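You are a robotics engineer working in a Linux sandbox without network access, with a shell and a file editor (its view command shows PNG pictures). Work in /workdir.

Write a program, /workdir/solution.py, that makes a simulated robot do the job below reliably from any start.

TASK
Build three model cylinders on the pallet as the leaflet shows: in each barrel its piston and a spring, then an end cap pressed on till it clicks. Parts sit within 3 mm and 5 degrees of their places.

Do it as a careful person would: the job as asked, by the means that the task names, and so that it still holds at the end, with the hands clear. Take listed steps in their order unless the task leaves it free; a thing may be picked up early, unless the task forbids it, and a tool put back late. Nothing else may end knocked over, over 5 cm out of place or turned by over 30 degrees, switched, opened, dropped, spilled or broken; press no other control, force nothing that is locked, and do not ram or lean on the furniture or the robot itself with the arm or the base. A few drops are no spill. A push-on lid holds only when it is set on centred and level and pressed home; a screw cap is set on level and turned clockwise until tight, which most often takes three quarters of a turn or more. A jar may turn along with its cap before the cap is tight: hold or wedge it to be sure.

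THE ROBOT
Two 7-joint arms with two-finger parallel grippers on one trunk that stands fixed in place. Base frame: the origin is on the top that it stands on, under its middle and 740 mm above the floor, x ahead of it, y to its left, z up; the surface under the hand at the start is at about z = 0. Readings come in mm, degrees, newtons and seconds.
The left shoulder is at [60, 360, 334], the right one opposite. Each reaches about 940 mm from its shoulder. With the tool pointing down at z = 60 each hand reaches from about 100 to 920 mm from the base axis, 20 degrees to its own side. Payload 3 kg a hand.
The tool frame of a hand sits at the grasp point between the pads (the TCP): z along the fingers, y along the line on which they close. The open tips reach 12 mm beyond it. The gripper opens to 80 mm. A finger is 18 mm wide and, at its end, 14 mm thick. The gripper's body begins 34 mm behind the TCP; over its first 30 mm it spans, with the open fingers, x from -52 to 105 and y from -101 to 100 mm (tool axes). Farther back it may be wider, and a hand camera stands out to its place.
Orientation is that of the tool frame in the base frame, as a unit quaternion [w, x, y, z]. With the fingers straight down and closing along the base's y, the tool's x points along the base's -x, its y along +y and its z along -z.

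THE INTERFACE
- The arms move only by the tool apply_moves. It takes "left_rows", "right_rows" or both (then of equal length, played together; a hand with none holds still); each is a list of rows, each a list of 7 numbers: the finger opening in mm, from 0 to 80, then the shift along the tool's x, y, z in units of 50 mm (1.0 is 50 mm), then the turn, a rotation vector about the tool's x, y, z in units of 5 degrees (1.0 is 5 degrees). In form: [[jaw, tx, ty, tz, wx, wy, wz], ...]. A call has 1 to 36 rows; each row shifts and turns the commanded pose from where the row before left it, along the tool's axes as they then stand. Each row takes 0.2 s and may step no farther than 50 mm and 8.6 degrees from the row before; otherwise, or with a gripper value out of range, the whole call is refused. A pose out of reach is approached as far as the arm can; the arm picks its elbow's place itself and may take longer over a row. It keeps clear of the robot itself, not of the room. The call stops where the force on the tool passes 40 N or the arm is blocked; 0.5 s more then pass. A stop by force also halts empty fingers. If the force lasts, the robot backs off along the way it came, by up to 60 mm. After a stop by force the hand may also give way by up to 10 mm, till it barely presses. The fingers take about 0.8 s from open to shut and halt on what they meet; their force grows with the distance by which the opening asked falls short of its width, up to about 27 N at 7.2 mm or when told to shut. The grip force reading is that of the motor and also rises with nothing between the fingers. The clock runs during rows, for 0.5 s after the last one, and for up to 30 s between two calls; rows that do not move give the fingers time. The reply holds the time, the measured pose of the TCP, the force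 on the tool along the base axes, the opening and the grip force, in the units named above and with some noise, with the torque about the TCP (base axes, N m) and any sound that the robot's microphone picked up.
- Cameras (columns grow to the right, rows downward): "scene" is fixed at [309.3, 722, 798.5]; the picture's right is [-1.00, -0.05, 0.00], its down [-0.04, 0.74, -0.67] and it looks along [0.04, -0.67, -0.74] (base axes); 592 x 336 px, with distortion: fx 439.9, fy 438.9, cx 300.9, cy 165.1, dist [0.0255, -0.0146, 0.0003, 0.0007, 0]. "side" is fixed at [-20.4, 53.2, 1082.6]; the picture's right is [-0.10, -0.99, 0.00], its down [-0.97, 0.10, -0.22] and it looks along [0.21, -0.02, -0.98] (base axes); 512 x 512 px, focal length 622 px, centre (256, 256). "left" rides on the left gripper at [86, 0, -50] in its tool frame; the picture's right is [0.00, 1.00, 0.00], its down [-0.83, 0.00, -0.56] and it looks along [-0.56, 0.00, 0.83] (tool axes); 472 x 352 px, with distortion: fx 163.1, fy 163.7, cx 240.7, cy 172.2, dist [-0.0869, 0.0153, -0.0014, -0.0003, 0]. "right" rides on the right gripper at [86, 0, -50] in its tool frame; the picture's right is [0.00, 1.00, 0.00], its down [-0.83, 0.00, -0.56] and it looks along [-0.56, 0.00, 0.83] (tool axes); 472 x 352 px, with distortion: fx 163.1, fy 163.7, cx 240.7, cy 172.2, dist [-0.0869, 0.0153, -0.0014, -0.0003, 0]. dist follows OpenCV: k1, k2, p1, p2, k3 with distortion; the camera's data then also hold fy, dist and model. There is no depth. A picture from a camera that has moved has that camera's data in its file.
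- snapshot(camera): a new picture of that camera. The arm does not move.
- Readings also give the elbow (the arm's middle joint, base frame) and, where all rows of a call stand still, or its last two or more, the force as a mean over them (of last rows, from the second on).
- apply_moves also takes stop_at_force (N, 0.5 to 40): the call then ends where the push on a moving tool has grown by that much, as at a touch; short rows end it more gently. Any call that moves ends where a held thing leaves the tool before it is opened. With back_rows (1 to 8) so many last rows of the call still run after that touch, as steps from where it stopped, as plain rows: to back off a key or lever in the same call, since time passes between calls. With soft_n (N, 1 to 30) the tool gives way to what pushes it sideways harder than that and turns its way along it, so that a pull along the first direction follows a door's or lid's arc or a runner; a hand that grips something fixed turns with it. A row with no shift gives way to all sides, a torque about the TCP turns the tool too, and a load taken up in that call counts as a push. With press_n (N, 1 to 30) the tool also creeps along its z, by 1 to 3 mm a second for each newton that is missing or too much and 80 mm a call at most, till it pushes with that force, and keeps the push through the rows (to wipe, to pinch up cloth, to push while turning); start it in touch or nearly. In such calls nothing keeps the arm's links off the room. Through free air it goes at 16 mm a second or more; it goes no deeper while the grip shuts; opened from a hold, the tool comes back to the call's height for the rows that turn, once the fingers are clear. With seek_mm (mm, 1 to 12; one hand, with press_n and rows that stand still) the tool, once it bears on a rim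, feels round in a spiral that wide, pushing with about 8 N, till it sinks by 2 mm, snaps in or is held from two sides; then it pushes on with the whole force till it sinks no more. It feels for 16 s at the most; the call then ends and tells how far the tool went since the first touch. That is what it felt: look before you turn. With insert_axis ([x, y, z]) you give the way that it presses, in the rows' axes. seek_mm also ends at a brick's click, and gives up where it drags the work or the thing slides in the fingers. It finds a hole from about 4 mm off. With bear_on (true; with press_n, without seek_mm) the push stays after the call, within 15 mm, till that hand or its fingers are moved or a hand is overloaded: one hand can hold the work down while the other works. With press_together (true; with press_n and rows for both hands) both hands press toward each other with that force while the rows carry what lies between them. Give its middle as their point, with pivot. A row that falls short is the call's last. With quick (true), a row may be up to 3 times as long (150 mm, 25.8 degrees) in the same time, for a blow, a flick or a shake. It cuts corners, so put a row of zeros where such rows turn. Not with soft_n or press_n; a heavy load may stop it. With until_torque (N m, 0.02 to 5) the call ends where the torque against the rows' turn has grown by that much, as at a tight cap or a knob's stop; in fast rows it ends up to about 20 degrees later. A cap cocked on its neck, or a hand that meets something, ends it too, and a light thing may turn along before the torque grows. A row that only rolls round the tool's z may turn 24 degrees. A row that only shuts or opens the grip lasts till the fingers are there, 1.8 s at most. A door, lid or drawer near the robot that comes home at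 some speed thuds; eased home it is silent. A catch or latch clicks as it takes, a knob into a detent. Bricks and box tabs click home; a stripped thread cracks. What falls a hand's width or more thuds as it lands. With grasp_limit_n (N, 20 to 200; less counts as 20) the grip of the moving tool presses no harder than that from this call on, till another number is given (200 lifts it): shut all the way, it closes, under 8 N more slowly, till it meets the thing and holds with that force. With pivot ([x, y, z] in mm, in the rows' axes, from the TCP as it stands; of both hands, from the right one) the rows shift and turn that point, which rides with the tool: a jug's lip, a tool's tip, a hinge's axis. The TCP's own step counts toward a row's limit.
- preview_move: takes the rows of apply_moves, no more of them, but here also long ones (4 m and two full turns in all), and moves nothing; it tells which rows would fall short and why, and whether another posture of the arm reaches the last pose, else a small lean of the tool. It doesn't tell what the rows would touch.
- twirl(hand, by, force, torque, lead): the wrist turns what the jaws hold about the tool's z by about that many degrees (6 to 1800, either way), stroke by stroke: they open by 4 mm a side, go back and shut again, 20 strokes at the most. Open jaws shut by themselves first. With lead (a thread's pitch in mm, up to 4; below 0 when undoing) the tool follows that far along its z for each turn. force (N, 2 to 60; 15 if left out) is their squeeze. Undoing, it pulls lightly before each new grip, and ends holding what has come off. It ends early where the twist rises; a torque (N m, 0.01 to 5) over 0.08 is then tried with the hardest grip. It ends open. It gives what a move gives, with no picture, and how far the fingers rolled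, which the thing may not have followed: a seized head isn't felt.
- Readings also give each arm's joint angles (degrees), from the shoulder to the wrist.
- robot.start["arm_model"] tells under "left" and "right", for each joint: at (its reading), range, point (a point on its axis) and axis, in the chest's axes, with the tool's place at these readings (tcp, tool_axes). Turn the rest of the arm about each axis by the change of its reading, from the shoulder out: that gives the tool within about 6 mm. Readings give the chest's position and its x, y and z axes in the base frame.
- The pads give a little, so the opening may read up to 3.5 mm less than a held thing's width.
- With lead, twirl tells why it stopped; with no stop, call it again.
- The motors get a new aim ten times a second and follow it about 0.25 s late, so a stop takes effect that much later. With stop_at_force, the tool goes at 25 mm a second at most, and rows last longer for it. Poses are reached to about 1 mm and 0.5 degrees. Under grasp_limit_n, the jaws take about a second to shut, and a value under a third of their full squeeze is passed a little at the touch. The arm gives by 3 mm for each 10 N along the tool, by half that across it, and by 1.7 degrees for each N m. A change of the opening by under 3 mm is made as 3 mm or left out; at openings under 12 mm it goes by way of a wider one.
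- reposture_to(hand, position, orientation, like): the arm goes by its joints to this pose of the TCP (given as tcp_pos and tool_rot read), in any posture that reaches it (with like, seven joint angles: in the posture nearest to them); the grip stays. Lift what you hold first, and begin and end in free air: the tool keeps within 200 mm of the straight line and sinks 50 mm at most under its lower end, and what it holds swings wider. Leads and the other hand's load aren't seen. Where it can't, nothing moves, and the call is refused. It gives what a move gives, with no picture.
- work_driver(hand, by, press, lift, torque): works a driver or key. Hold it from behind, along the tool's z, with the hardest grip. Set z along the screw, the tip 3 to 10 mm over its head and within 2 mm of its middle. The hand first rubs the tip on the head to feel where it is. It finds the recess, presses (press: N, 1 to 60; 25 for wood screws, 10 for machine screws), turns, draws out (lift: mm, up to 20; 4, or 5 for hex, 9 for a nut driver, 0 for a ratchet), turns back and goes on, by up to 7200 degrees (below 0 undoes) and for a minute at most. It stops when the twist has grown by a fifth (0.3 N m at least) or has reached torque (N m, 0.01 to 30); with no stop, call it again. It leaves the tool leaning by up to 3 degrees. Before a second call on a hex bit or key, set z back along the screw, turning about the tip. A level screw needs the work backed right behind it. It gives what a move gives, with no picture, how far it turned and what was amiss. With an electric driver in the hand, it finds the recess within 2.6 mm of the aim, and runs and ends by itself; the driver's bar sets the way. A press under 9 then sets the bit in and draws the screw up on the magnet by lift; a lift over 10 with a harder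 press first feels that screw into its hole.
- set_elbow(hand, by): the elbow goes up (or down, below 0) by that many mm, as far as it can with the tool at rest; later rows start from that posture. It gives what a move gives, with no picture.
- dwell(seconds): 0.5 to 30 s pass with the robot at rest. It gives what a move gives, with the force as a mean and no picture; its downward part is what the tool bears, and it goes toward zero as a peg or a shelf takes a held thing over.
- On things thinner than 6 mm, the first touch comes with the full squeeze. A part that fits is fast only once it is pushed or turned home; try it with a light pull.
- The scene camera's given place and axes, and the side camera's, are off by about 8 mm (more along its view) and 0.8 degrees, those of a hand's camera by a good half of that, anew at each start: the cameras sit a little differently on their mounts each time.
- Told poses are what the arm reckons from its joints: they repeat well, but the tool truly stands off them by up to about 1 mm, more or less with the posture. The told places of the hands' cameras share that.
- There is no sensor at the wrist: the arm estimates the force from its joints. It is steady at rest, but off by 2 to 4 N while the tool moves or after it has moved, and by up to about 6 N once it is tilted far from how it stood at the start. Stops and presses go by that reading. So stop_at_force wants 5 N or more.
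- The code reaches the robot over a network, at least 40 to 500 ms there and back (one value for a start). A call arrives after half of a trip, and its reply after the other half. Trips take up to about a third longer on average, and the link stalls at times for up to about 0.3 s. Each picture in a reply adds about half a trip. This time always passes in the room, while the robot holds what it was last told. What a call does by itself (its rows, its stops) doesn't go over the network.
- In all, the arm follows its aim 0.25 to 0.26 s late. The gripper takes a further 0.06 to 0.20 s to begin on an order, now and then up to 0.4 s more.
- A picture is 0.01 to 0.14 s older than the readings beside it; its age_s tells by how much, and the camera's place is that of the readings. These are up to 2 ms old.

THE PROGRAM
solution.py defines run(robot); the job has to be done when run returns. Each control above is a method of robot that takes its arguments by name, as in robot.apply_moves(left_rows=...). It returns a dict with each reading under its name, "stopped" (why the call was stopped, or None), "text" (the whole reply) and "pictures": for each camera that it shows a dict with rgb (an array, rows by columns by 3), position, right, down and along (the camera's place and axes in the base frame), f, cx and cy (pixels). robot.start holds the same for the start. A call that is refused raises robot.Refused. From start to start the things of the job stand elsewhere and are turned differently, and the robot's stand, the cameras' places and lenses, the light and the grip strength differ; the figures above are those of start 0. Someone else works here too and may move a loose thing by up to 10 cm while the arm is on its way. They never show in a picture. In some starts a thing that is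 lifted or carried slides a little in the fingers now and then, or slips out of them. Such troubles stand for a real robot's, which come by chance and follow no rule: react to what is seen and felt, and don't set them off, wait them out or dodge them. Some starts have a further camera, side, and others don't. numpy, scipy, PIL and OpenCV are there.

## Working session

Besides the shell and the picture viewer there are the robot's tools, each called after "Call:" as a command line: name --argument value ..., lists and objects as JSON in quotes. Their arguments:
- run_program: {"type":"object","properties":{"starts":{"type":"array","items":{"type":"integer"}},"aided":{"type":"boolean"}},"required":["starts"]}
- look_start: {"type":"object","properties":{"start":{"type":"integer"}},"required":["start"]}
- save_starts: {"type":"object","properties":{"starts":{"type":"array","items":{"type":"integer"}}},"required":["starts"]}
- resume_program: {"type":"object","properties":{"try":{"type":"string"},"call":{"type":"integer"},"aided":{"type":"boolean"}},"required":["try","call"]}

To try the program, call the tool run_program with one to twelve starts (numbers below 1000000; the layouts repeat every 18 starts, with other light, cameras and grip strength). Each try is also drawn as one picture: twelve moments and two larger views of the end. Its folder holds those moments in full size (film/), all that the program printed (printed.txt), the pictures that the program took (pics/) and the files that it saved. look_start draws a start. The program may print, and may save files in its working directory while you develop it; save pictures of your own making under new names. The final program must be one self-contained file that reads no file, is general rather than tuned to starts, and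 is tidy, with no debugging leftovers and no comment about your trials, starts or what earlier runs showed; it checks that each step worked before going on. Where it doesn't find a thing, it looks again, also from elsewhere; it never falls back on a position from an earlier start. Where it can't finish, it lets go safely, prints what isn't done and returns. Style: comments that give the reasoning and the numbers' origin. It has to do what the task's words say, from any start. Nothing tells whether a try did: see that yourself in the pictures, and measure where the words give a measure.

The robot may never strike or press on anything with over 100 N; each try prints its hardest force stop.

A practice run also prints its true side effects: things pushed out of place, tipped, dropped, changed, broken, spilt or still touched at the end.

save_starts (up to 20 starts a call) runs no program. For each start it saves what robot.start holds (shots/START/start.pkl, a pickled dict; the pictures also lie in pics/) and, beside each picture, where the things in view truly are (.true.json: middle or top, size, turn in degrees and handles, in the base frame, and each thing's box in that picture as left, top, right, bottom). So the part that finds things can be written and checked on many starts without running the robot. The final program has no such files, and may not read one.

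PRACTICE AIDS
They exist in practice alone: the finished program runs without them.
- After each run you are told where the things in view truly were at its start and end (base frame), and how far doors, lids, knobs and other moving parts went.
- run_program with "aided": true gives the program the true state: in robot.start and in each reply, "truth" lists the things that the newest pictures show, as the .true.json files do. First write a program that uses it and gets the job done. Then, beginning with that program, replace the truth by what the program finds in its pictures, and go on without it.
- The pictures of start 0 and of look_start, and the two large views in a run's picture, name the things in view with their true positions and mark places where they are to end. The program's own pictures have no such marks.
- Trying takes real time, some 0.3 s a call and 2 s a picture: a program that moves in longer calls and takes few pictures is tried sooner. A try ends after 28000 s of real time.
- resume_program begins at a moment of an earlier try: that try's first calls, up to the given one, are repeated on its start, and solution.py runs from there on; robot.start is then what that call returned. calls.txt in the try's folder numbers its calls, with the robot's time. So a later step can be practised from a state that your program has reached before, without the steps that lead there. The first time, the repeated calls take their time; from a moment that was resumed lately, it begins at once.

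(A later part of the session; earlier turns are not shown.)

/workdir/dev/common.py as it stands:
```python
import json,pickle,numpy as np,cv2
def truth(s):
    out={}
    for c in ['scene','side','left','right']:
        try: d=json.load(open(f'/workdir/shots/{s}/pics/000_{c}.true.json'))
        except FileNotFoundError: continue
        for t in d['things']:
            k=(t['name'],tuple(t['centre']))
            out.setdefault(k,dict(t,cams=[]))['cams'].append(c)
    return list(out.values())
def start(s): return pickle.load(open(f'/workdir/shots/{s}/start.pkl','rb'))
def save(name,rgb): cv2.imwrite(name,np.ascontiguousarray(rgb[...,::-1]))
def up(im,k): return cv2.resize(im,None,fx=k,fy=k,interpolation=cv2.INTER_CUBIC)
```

View /workdir/view/scene_0.png

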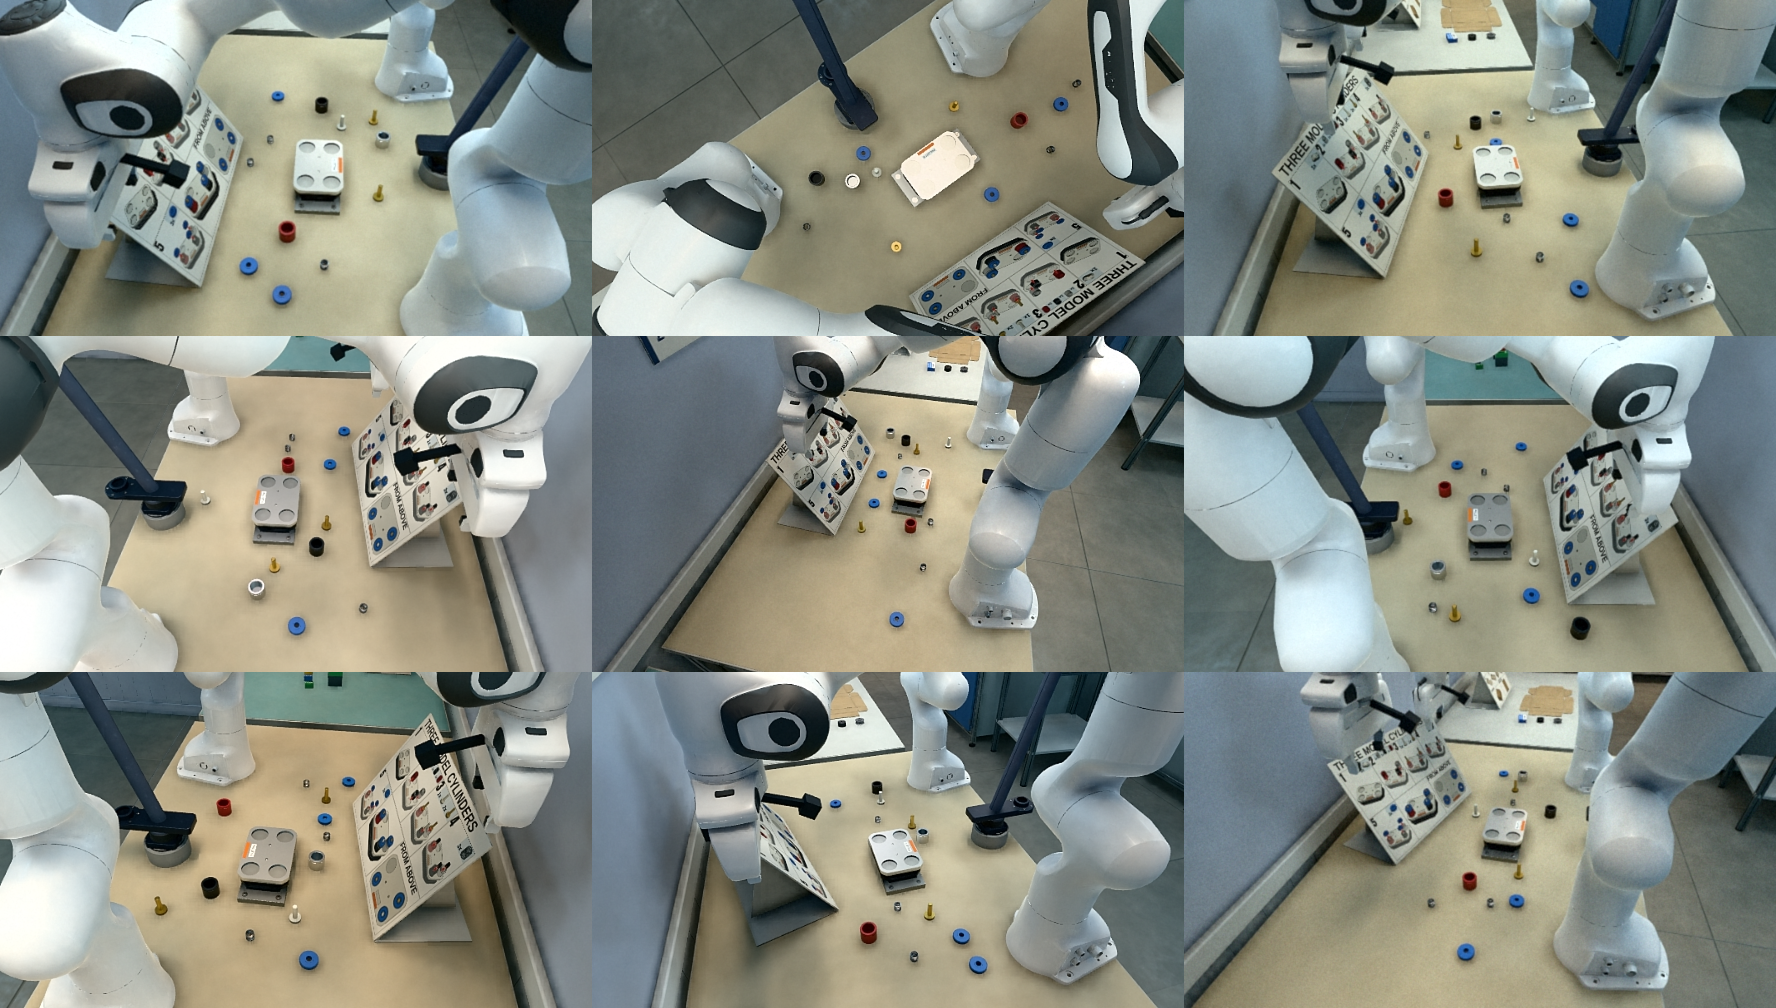

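View /workdir/view/scene_9.png

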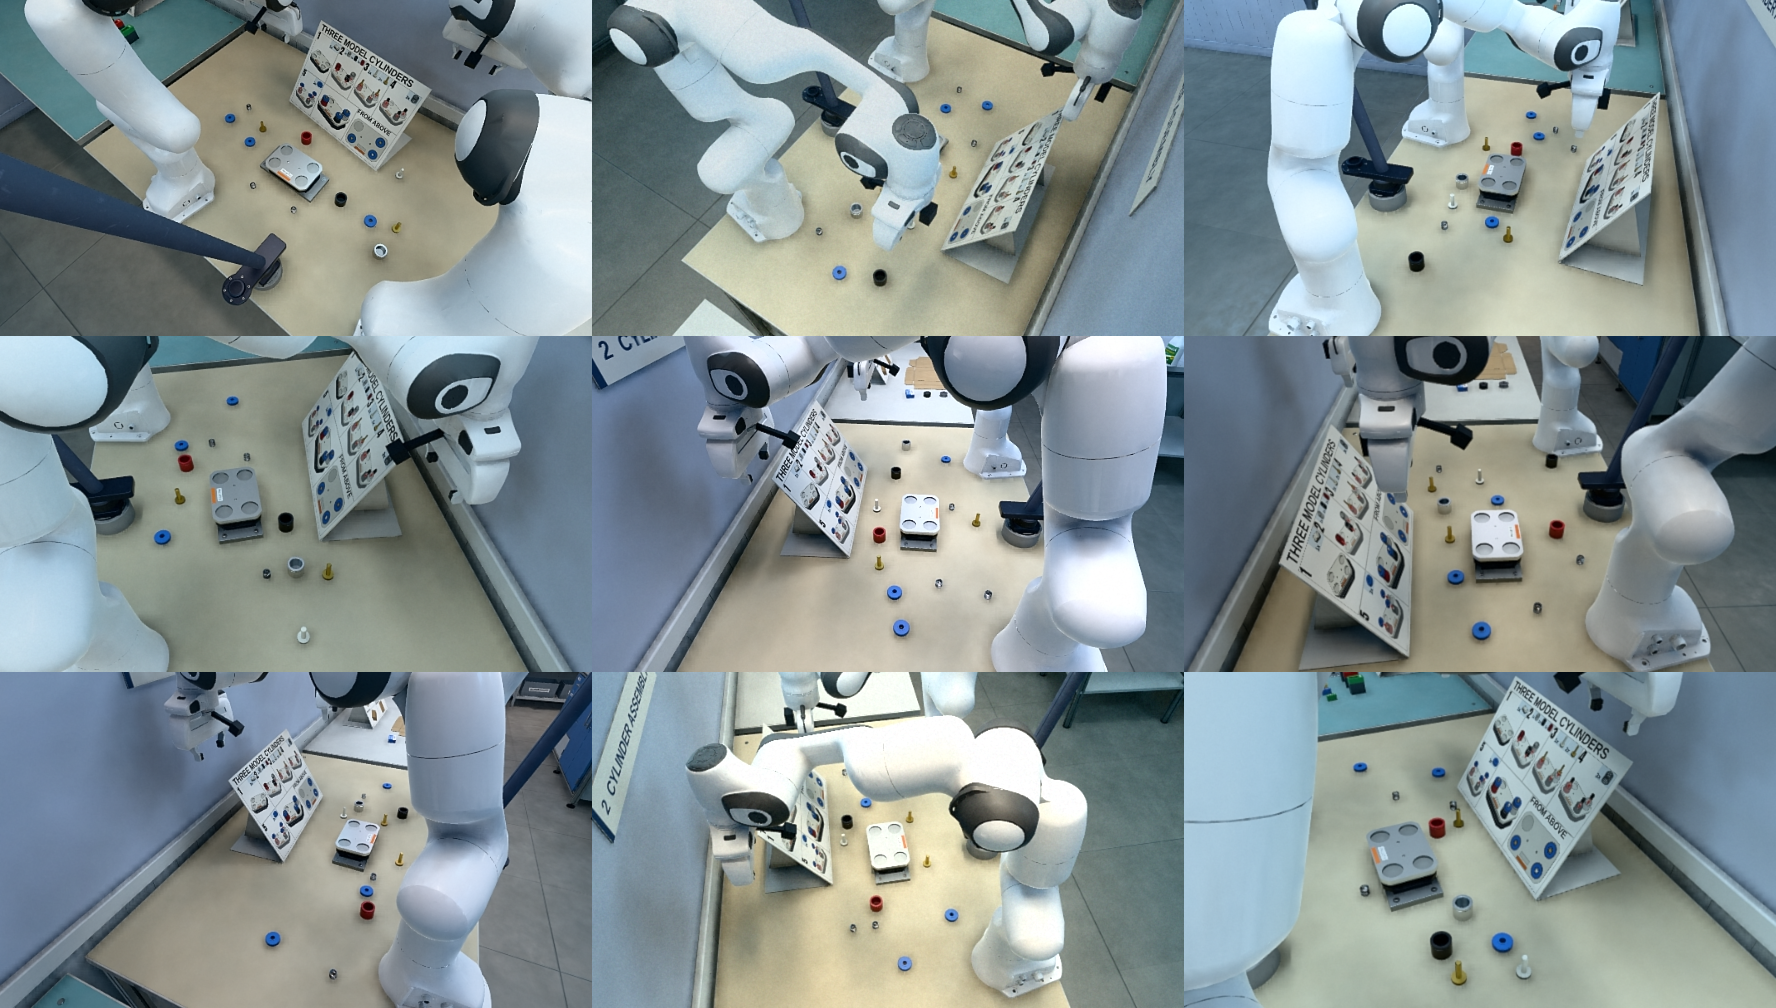

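View /workdir/view/a.png

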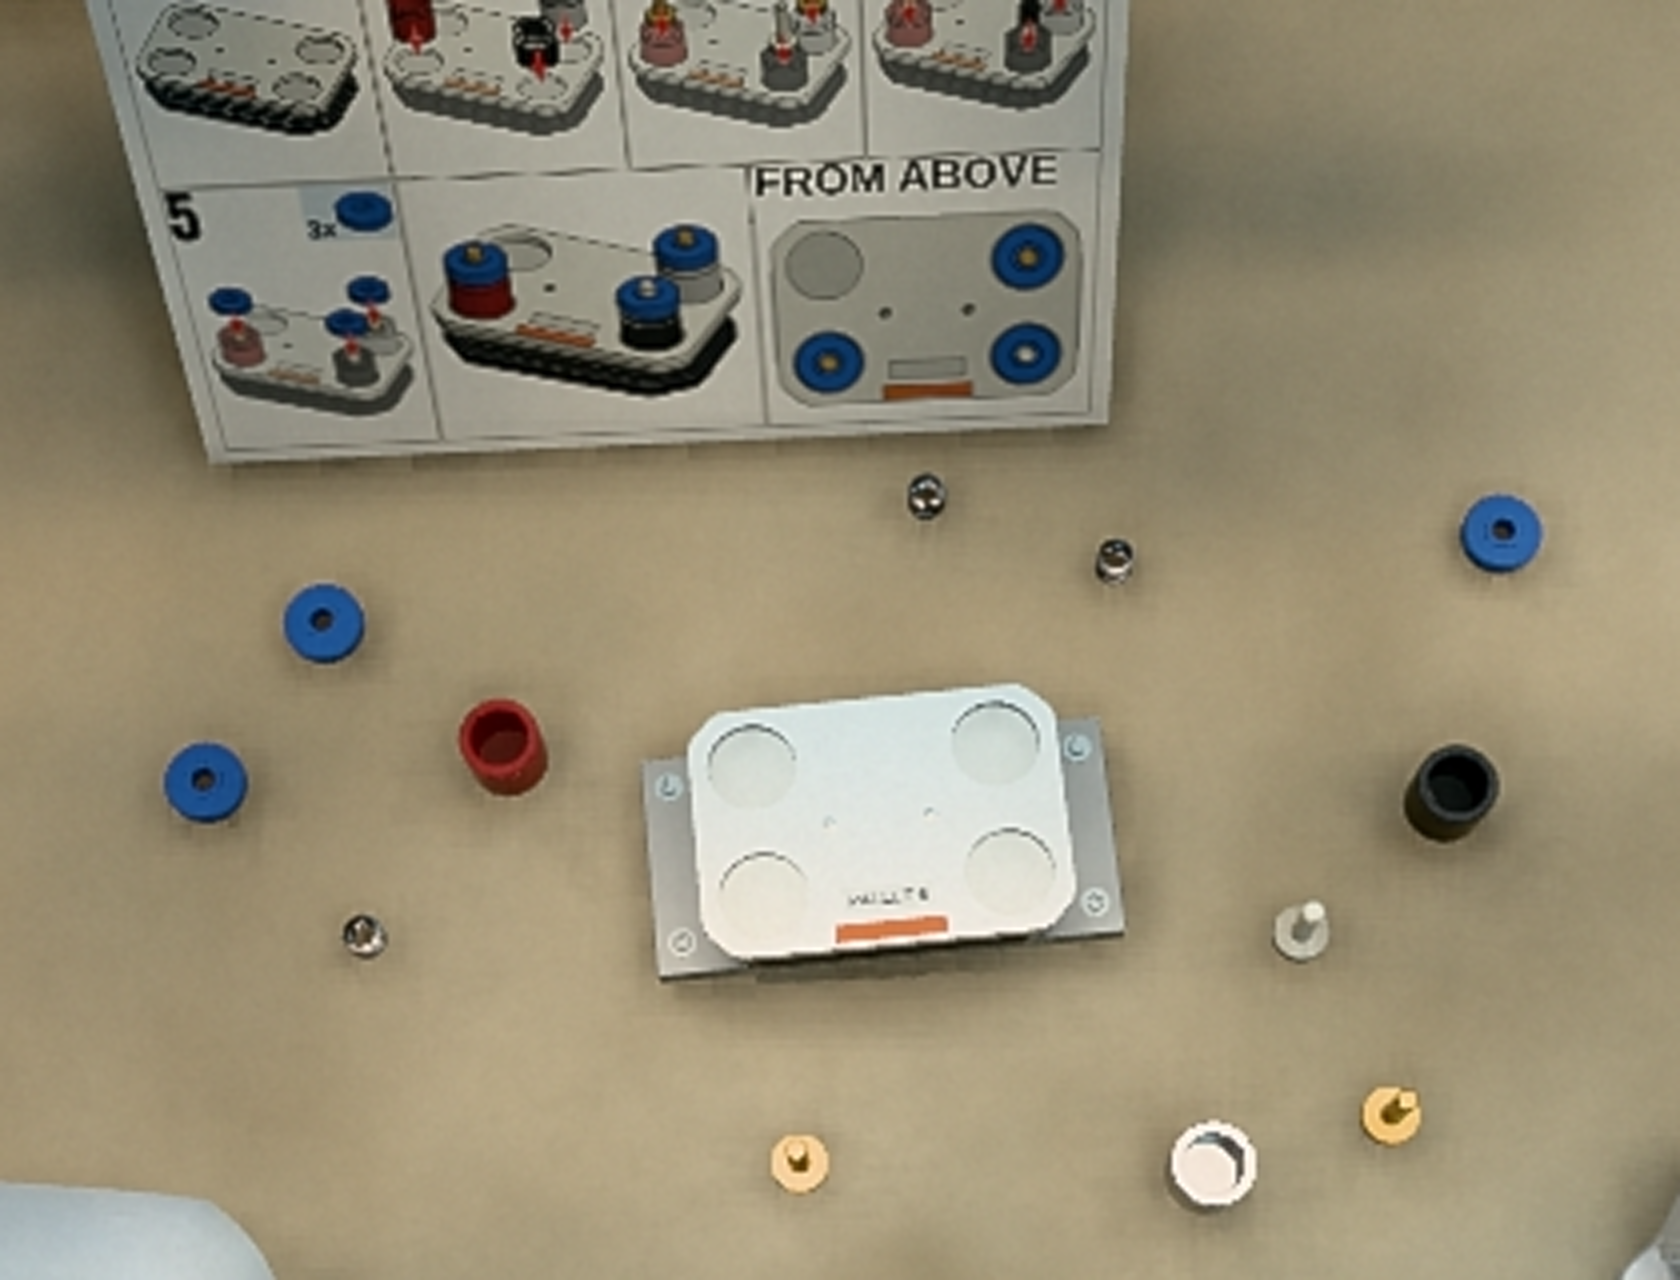

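View /workdir/view/side_0.png

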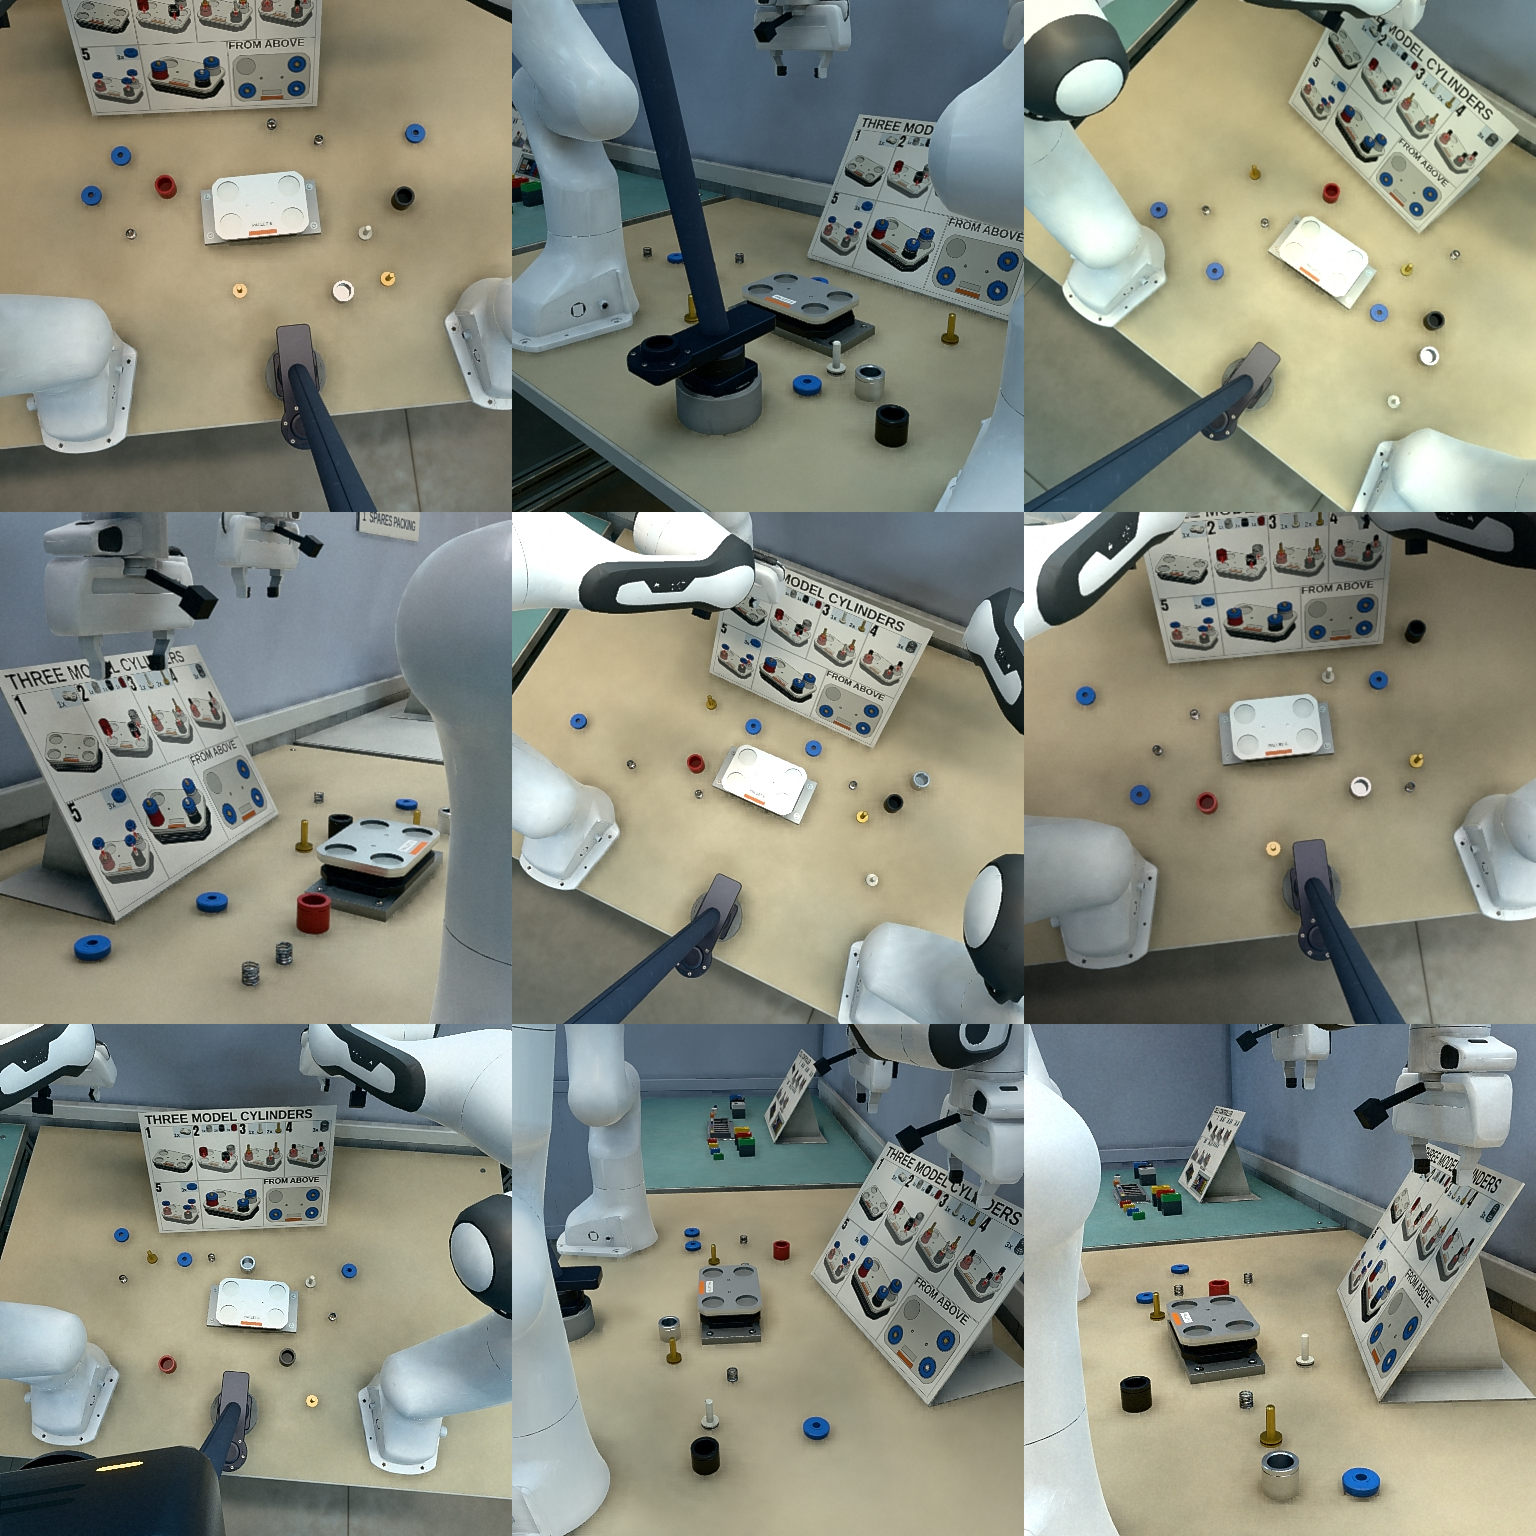

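```bash
cd /workdir/dev; cat >> common.py <<'E'
def proj(cam,P):
    P=np.asarray(P,float)-np.asarray(cam['position'])
    x=P@np.asarray(cam['right']);y=P@np.asarray(cam['down']);z=P@np.asarray(cam['along'])
    x=x/z;y=y/z
    k1,k2,p1,p2,k3=cam.get('dist',[0]*5)
    r2=x*x+y*y;g=1+r2*(k1+r2*(k2+r2*k3))
    xd=x*g+2*p1*x*y+p2*(r2+2*x*x);yd=y*g+p1*(r2+2*y*y)+2*p2*x*y
    return np.stack([cam['f']*xd+cam['cx'],cam.get('fy',cam['f'])*yd+cam['cy']],-1)
E
python3 -c "
from common import *
ims=[]
for s in range(18):
    d=start(s);L=[t for t in truth(s) if t['name']=='leaflet'][0]
    a=np.radians(L['yaw']);ex=np.array([np.cos(a),np.sin(a),0]);ey=np.array([-np.sin(a),np.cos(a),0])
    c=np.array(L['centre']);b=c-ey*96;b[2]=0
    lean=np.radians(27);upv=ey*np.sin(lean)+np.array([0,0,np.cos(lean)])
    u,v=np.meshgrid(np.arange(-230,230,1.),np.arange(320,-20,-1.))
    P=b+u[...,None]*ex+v[...,None]*upv
    best=None
    for cn in ['side','scene']:
        cam=d['pictures'][cn];uv=proj(cam,P).astype(np.float32)
        ins=(uv[...,0]>0)&(uv[...,1]>0)&(uv[...,0]<cam['rgb'].shape[1])&(uv[...,1]<cam['rgb'].shape[0])
        ar=cv2.contourArea(uv[[170,170,-1,-1],[0,-1,-1,0]])*ins[170:].mean()**3
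        if best is None or ar>best[0]: best=(ar,cv2.remap(cam['rgb'],uv[...,0],uv[...,1],cv2.INTER_CUBIC))
    ims.append(best[1])
ims+= [ims[0]*0]*2
save('../view/a.png',np.vstack([np.hstack(ims[r*4:r*4+4]) for r in range(5)]))
"; grep pallet ../view/truth.txt; grep -v -e leaflet -e pallet -e --- ../view/truth.txt | sed 's/\[[^]]*\]//' | awk '{$(NF-2)="";print}' | sort | uniq -c
```

```text
    build pallet [290.0, 30.0, 30.0] [162.0, 110.0, 47.0] -90.0 0 scsileri
    build pallet [290.0, 30.0, 30.0] [162.0, 110.0, 47.0] -90.0 0 scsileri
    build pallet [290.0, 30.0, 30.0] [162.0, 110.0, 47.0] -90.0 0 scsileri
    build pallet [290.0, 30.0, 30.0] [162.0, 110.0, 47.0] -90.0 0 scsileri
    build pallet [290.0, 130.0, 30.0] [162.0, 110.0, 47.0] -90.0 0 scsileri
    build pallet [290.0, 130.0, 30.0] [162.0, 110.0, 47.0] -90.0 0 scsileri
    build pallet [290.0, 130.0, 30.0] [162.0, 110.0, 47.0] -90.0 0 scsileri
    build pallet [290.0, -20.0, 30.0] [162.0, 110.0, 47.0] -90.0 0 scsileri
     18 black cylinder barrel [36.0, 36.0, 32.0]  0 scsileri
     36 brass rod piston [25.0, 25.0, 44.0]  0 scsileri
     54 cylinder end cap [36.0, 36.0, 12.0]  0 scsileri
     18 nylon rod piston [25.0, 25.0, 44.0]  0 scsileri
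     18 red cylinder barrel [36.0, 36.0, 32.0]  0 scsileri
     54 return spring [17.0, 17.0, 17.0]  0 scsileri
     18 silver cylinder barrel [36.0, 36.0, 32.0]  0 scsileri
```

View /workdir/view/a.png

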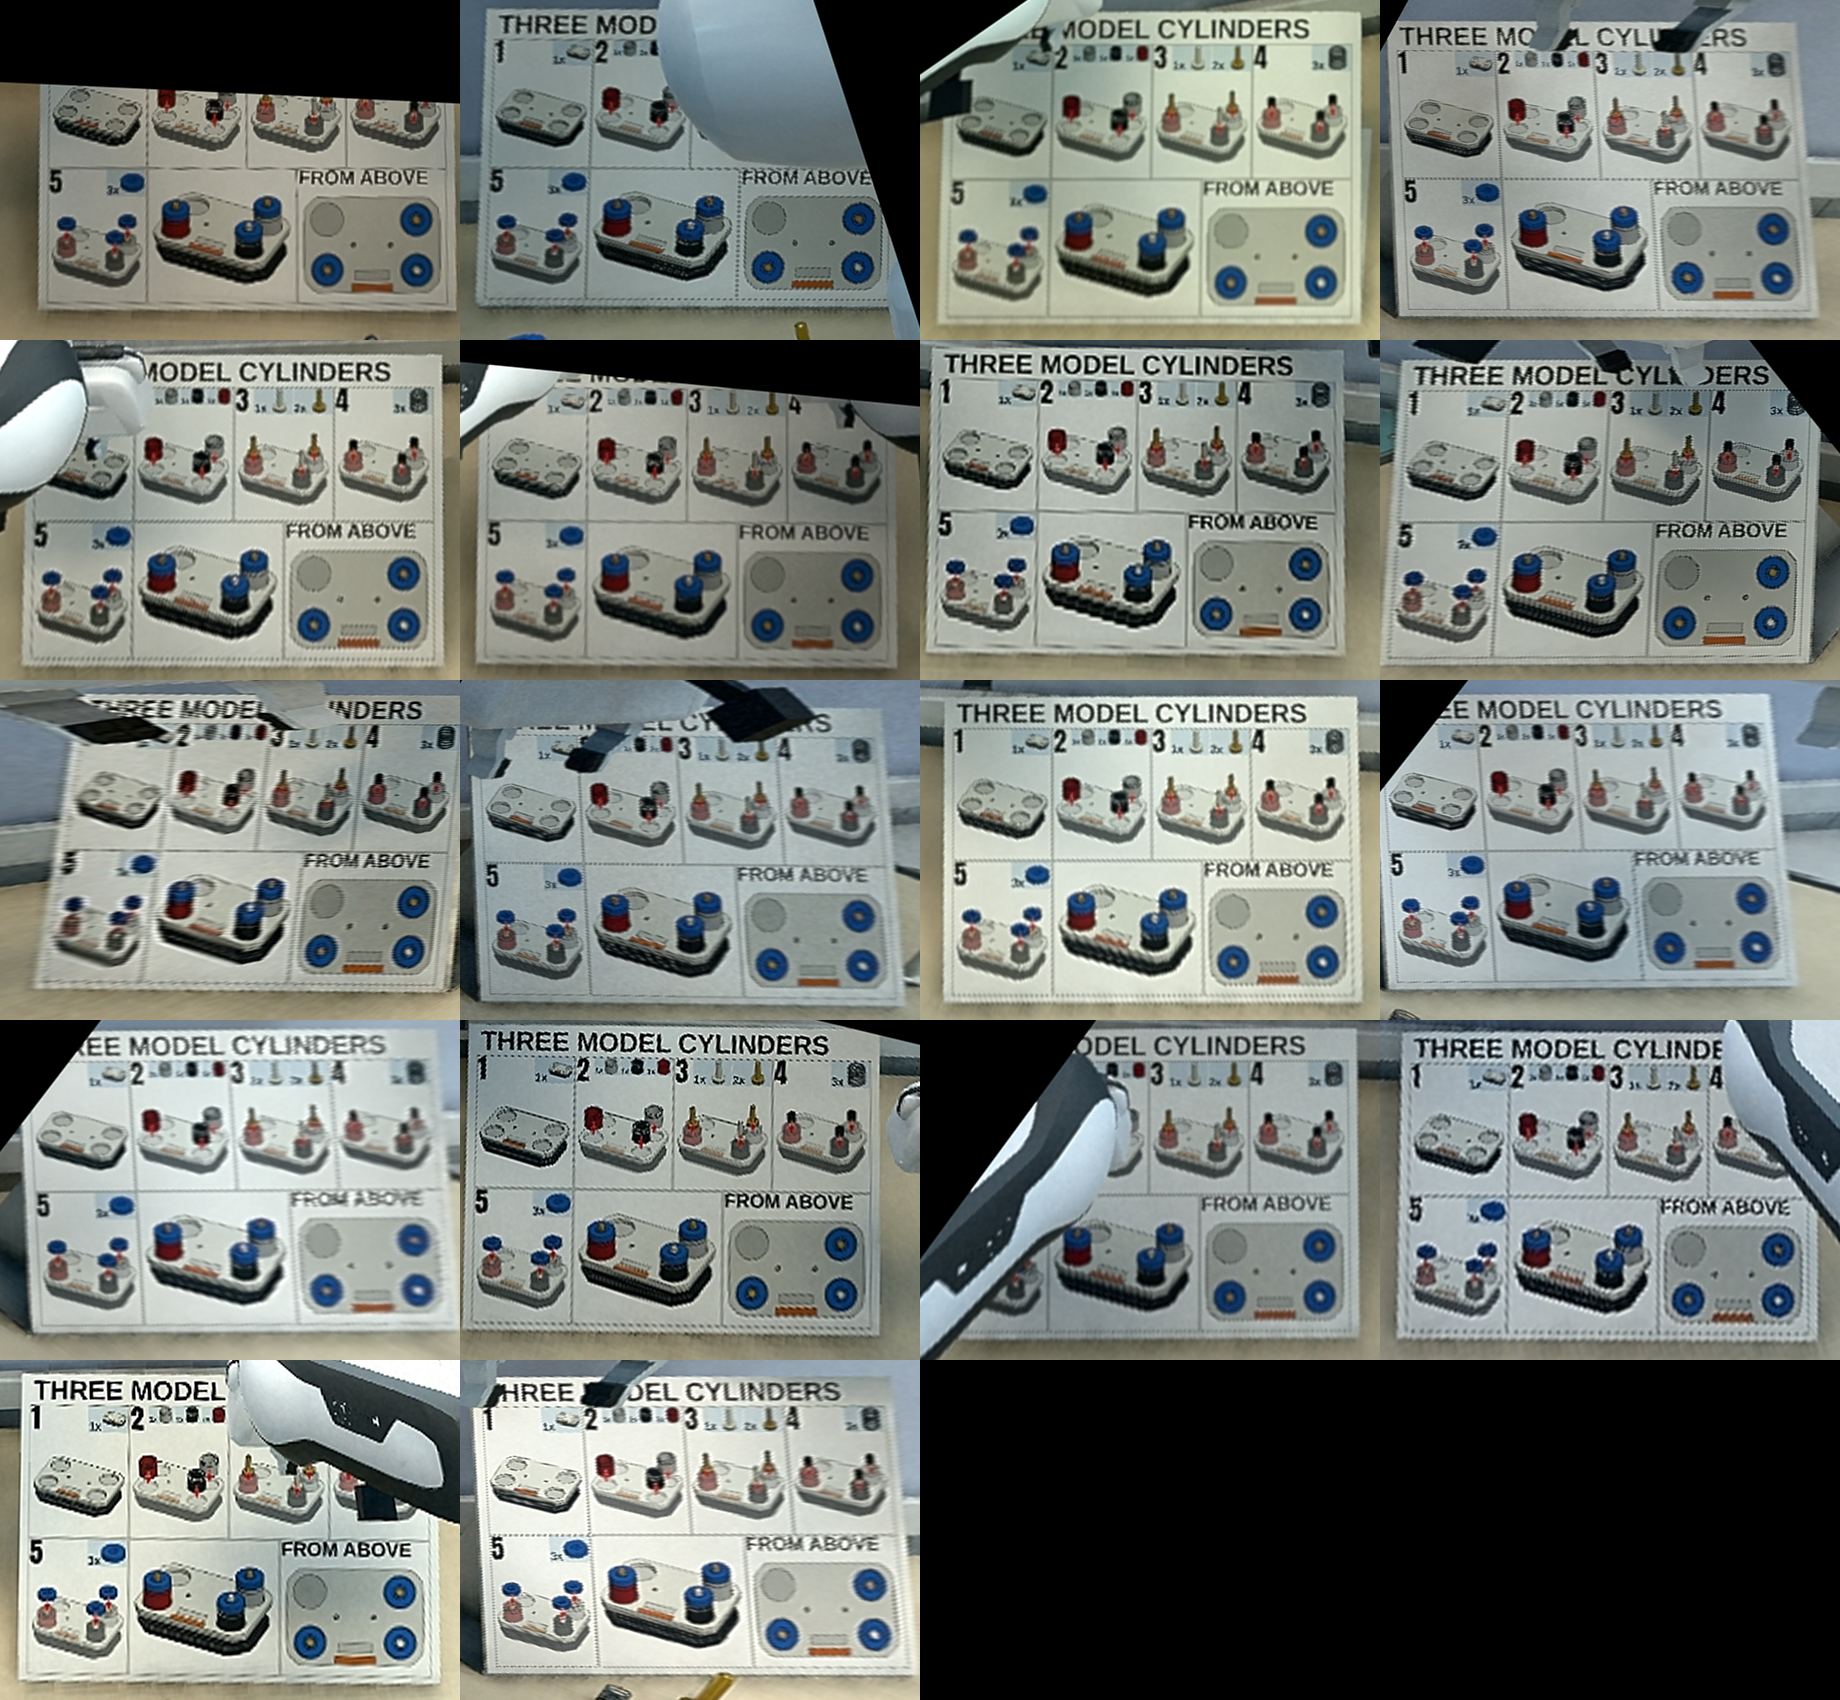

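```bash
cd /workdir/dev; python3 -c "
from common import *
ims=[]
col={'red':(200,0,0),'bla':(0,0,0),'sil':(150,150,150),'bra':(200,160,0),'nyl':(0,200,0),'ret':(255,0,255),'cyl':(0,0,255)}
for s in range(18):
    im=np.full((800,1100,3),255,np.uint8)
    f=lambda x,y:(int(620-y),int(720-x))
    T=truth(s)
    for t in T:
        x,y,_=t['centre']
        if t['name'] in('leaflet','build pallet'):
            a=np.radians(t['yaw']);ex=np.array([np.cos(a),np.sin(a)]);ey=np.array([-np.sin(a),np.cos(a)])
            pts=[f(*(np.array([x,y])+i*ex*t['size'][0]/2+j*ey*t['size'][1]/2)) for i,j in[(1,1),(1,-1),(-1,-1),(-1,1)]]
            cv2.polylines(im,[np.array(pts)],True,(0,0,0),3)
        else: cv2.circle(im,f(x,y),int(t['size'][0]/2),col[t['name'][:3]],-1)
    for y in(-360,360): cv2.circle(im,f(60,y),80,(0,0,0),3)
    cv2.circle(im,f(0,0),45,(0,0,0),3)
    cv2.putText(im,str(s),(20,80),0,3,(0,0,0),5);cv2.rectangle(im,(0,0),(1099,799),(0,0,0),3)
    ims.append(cv2.resize(im,None,fx=.33,fy=.33,interpolation=cv2.INTER_AREA))
    P=np.array([t['centre'][:2] for t in T if t['name'] not in('leaflet','build pallet')])
    D=np.linalg.norm(P[:,None]-P,axis=2)+np.eye(len(P))*999
    L=[t for t in T if t['name']=='leaflet'][0];a=np.radians(L['yaw']);ey=np.array([-np.sin(a),np.cos(a)]);ex=np.array([np.cos(a),np.sin(a)])
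    q=P-L['centre'][:2];dl=-(q@ey)-96; dl[np.abs(q@ex)>240]=999
    print(s,len(P),P.min(0),P.max(0),'mind',D.min().round(),'leaf',dl.min().round(),'post',np.linalg.norm(P,axis=1).min().round(),'base',np.linalg.norm(np.abs(P)-[60,360],axis=1).min().round())
ims+=[ims[0]*0]*2
save('../view/a.png',np.vstack([np.hstack(ims[r*4:r*4+4]) for r in range(5)]))
"
```

```text
0 12 [ 130. -269.] [456. 331.] mind 85.0 leaf 35.0 post 162.0 base 200.0
1 12 [  90. -269.] [377. 505.] mind 59.0 leaf 91.0 post 115.0 base 144.0
2 12 [ 140. -251.] [468. 377.] mind 73.0 leaf 82.0 post 241.0 base 115.0
3 12 [  94. -274.] [500. 352.] mind 50.0 leaf 70.0 post 106.0 base 248.0
4 12 [ 198. -274.] [436. 478.] mind 67.0 leaf 62.0 post 259.0 base 154.0
5 12 [  77. -262.] [464. 382.] mind 52.0 leaf 61.0 post 96.0 base 158.0
6 12 [  40. -245.] [405. 322.] mind 65.0 leaf 67.0 post 167.0 base 195.0
7 12 [ 186. -335.] [409. 371.] mind 68.0 leaf 171.0 post 191.0 base 151.0
8 12 [ 169. -346.] [419. 428.] mind 63.0 leaf 79.0 post 202.0 base 186.0
9 12 [ 173. -221.] [492. 453.] mind 70.0 leaf 78.0 post 194.0 base 194.0
10 12 [ 119. -406.] [412. 351.] mind 89.0 leaf 60.0 post 147.0 base 131.0
11 12 [ 157. -199.] [470. 519.] mind 66.0 leaf 129.0 post 180.0 base 157.0
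12 12 [ 116. -373.] [461. 401.] mind 62.0 leaf 72.0 post 143.0 base 172.0
13 12 [ 119. -450.] [425. 316.] mind 91.0 leaf 55.0 post 124.0 base 138.0
14 12 [  95. -223.] [449. 358.] mind 96.0 leaf 83.0 post 163.0 base 141.0
15 12 [ 148. -452.] [383. 425.] mind 61.0 leaf 116.0 post 148.0 base 162.0
16 12 [ 151. -381.] [419. 329.] mind 60.0 leaf 43.0 post 185.0 base 171.0
17 12 [ 206. -181.] [468. 553.] mind 56.0 leaf 38.0 post 225.0 base 278.0
```

View /workdir/view/a.png

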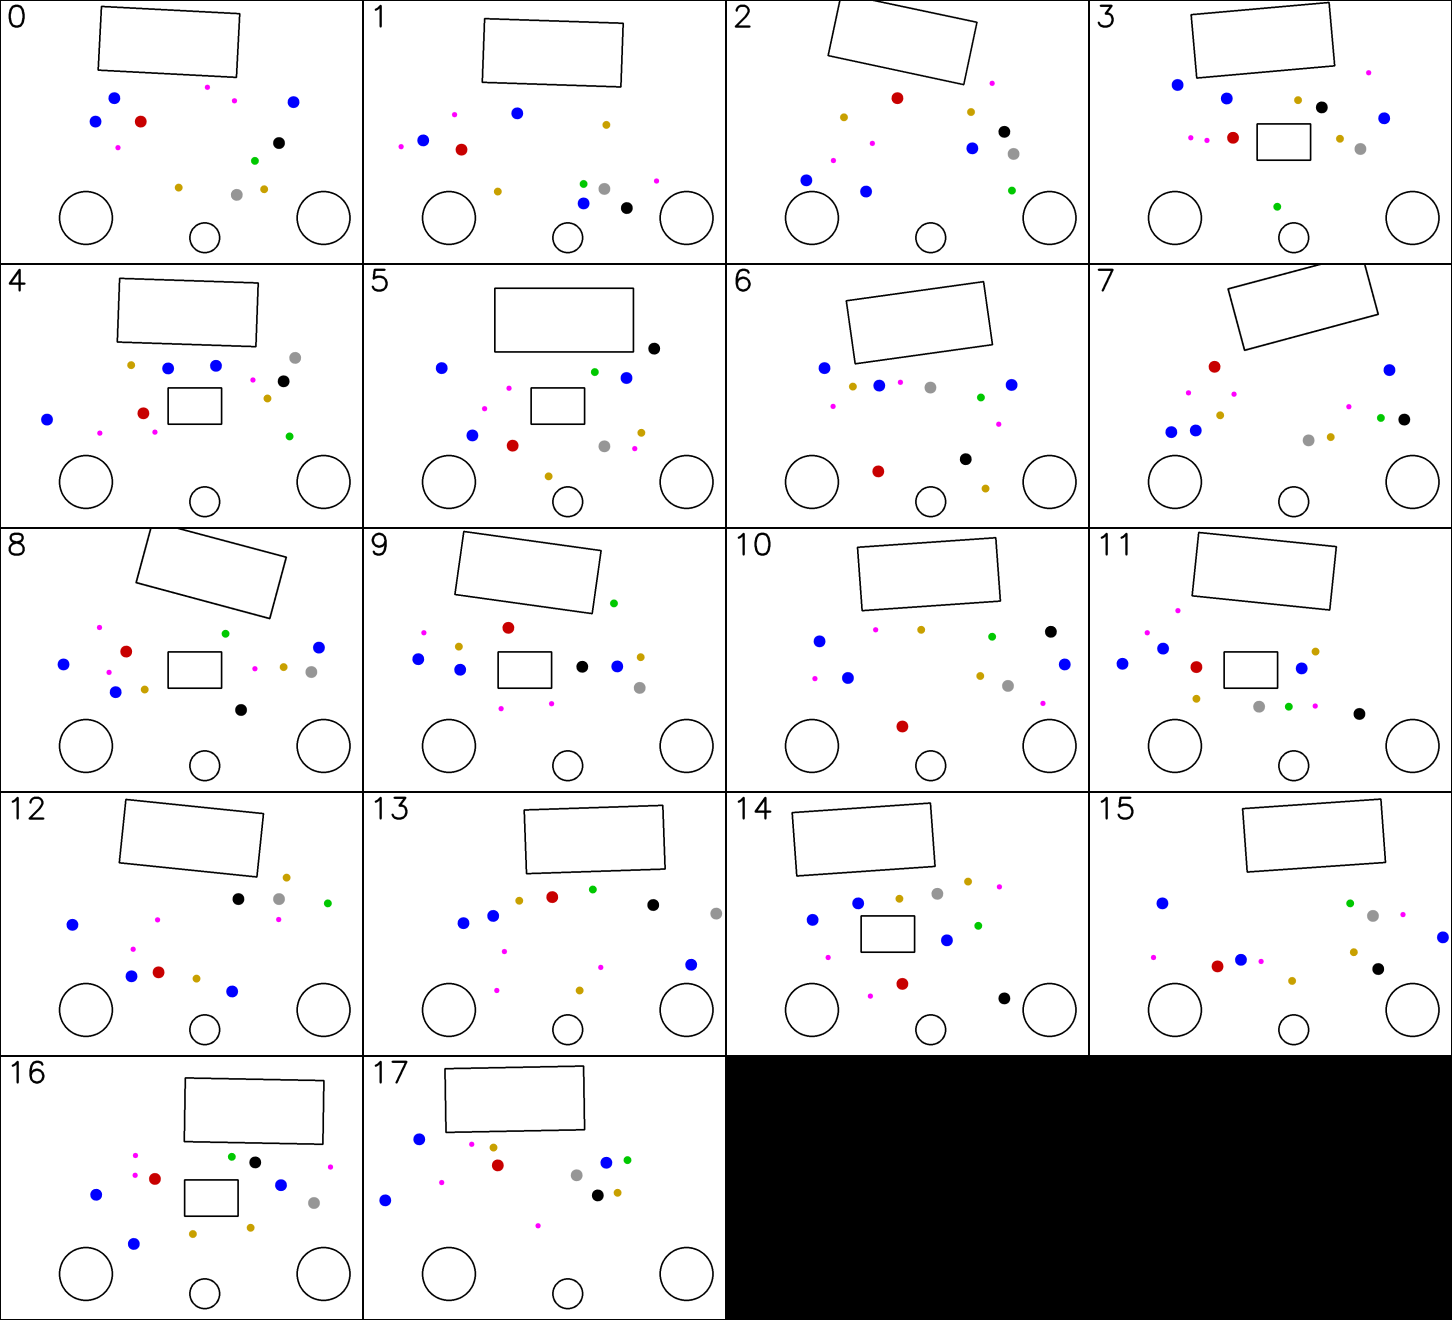

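```bash
cd /workdir; cat > dev/xlib.py <<'E'
import numpy as np, cv2, pickle, time
from scipy.spatial.transform import Rotation as Rot
def q2R(q): return Rot.from_quat([q[1],q[2],q[3],q[0]]).as_matrix()
def R2q(R):
    q=Rot.from_matrix(R).as_quat(); return [q[3],q[0],q[1],q[2]]
DOWN=np.diag([-1.,1,-1])
def down(yaw=0,tilt=0):
    return Rot.from_euler('z',yaw,degrees=True).as_matrix()@DOWN@Rot.from_euler('y',tilt,degrees=True).as_matrix()
LOG=[]
class X:
    def __init__(s,robot):
        s.r=robot;s.last=robot.start;s.jaw={'left':80,'right':80}
    def pose(s,h): return np.array(s.last[h+'_tcp_pos']),q2R(s.last[h+'_tool_rot'])
    def rows(s,h,p,R,step=40,turn=8,jaw=None):
        p0,R0=s.pose(h); w=Rot.from_matrix(R0.T@R).as_rotvec()
        n=max(1,int(np.ceil(max(np.linalg.norm(p-p0)/step,np.degrees(np.linalg.norm(w))/turn))))
        rows=[];Rc=R0
        for i in range(n):
            rows.append([float(s.jaw[h])]+(Rc.T@(p-p0)/n/50).tolist()+(np.degrees(w)/n/5).tolist());Rc=Rc@Rot.from_rotvec(w/n).as_matrix()
        return rows
    def go(s,h,p,R=None,step=40,turn=8,jaw=None,hold=0,**kw):
        if jaw is not None: s.jaw[h]=jaw
        if R is None: R=s.pose(h)[1]
        p=np.array(p,float)
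        rows=s.rows(h,p,R,step,turn)+[[float(s.jaw[h]),0,0,0,0,0,0]]*hold
        for i in range(0,len(rows),36):
            s.last=s.r.apply_moves(**{h+'_rows':rows[i:i+36]},**kw)
            if s.last['stopped']: break
        p1,R1=s.pose(h);L=s.last
        print('go',h,np.round(p,1),'err',np.round(p1-p,2),np.round(np.degrees(Rot.from_matrix(R1@R.T).as_rotvec()),2),'F',L[h+'_force'],'w',L[h+'_grip_width'],L[h+'_gripper_force'],'t',L['time'],L['stopped'],list(L['pictures']),[ (k,L[k]) for k in L if 'sound' in k or 'heard' in k])
        return L
    def grip(s,h,jaw,**kw):
        s.jaw[h]=jaw
        s.last=L=s.r.apply_moves(**{h+'_rows':[[float(jaw),0,0,0,0,0,0]]},**kw)
        print('grip',h,jaw,L[h+'_tcp_pos'],'F',L[h+'_force'],'w',L[h+'_grip_width'],L[h+'_gripper_force'],'t',L['time'],L['stopped'])
        return L
    def snap(s,c,tag=''):
        L=s.r.snapshot(camera=c)
        LOG.append((tag,c,{k:v for k,v in L.items() if k!='arm_model'},{k:v for k,v in s.last.items() if k not in('pictures','arm_model','truth')}))
        return L
def dump(): pickle.dump(LOG,open('log.pkl','wb'))
def things(L,name): return [np.array(t['centre']) for t in (L['truth']['things'] if isinstance(L['truth'],dict) and 'things' in L['truth'] else L['truth']) if name in t['name']]
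E
cat dev/xlib.py > solution.py; cat >> solution.py <<'E'
def run(robot):
    x=X(robot)
    print(repr(robot.start['truth'])[:600])
    h='right'
    L=x.go(h,[400,-180,360],down())
    print(L['text']); print(list(L))
    L=x.snap(h,'high'); print(L['text']); print(list(L))
    x.go(h,[380,30,300],down()); x.snap(h,'pallet high')
    x.go(h,[330,30,150],down()); x.snap(h,'pallet')
    x.go(h,[330,30,150],down()); x.snap(h,'pallet')
    x.go(h,[290,30,120],down()); x.snap(h,'pallet')
    x.go(h,[250,0,95],down()); x.snap(h,'pallet')
    x.go(h,[250,0,150],down())
    for p,z in [((130,-97),60),((147,-180),70),((233,-152),70),((287,-225),60),((411,-269),35),((415,-90),40)]:
        x.go(h,[p[0],p[1],130],down(-60 if p[0]<150 and p[1]>-100 else 0)); x.snap(h,'above')
        x.go(h,[p[0],p[1],z]); x.snap(h,'near')
        x.go(h,[p[0],p[1],z-25]); x.snap(h,'at')
        x.go(h,[p[0],p[1],130])
    dump()
E
```

```text
(no output)
```

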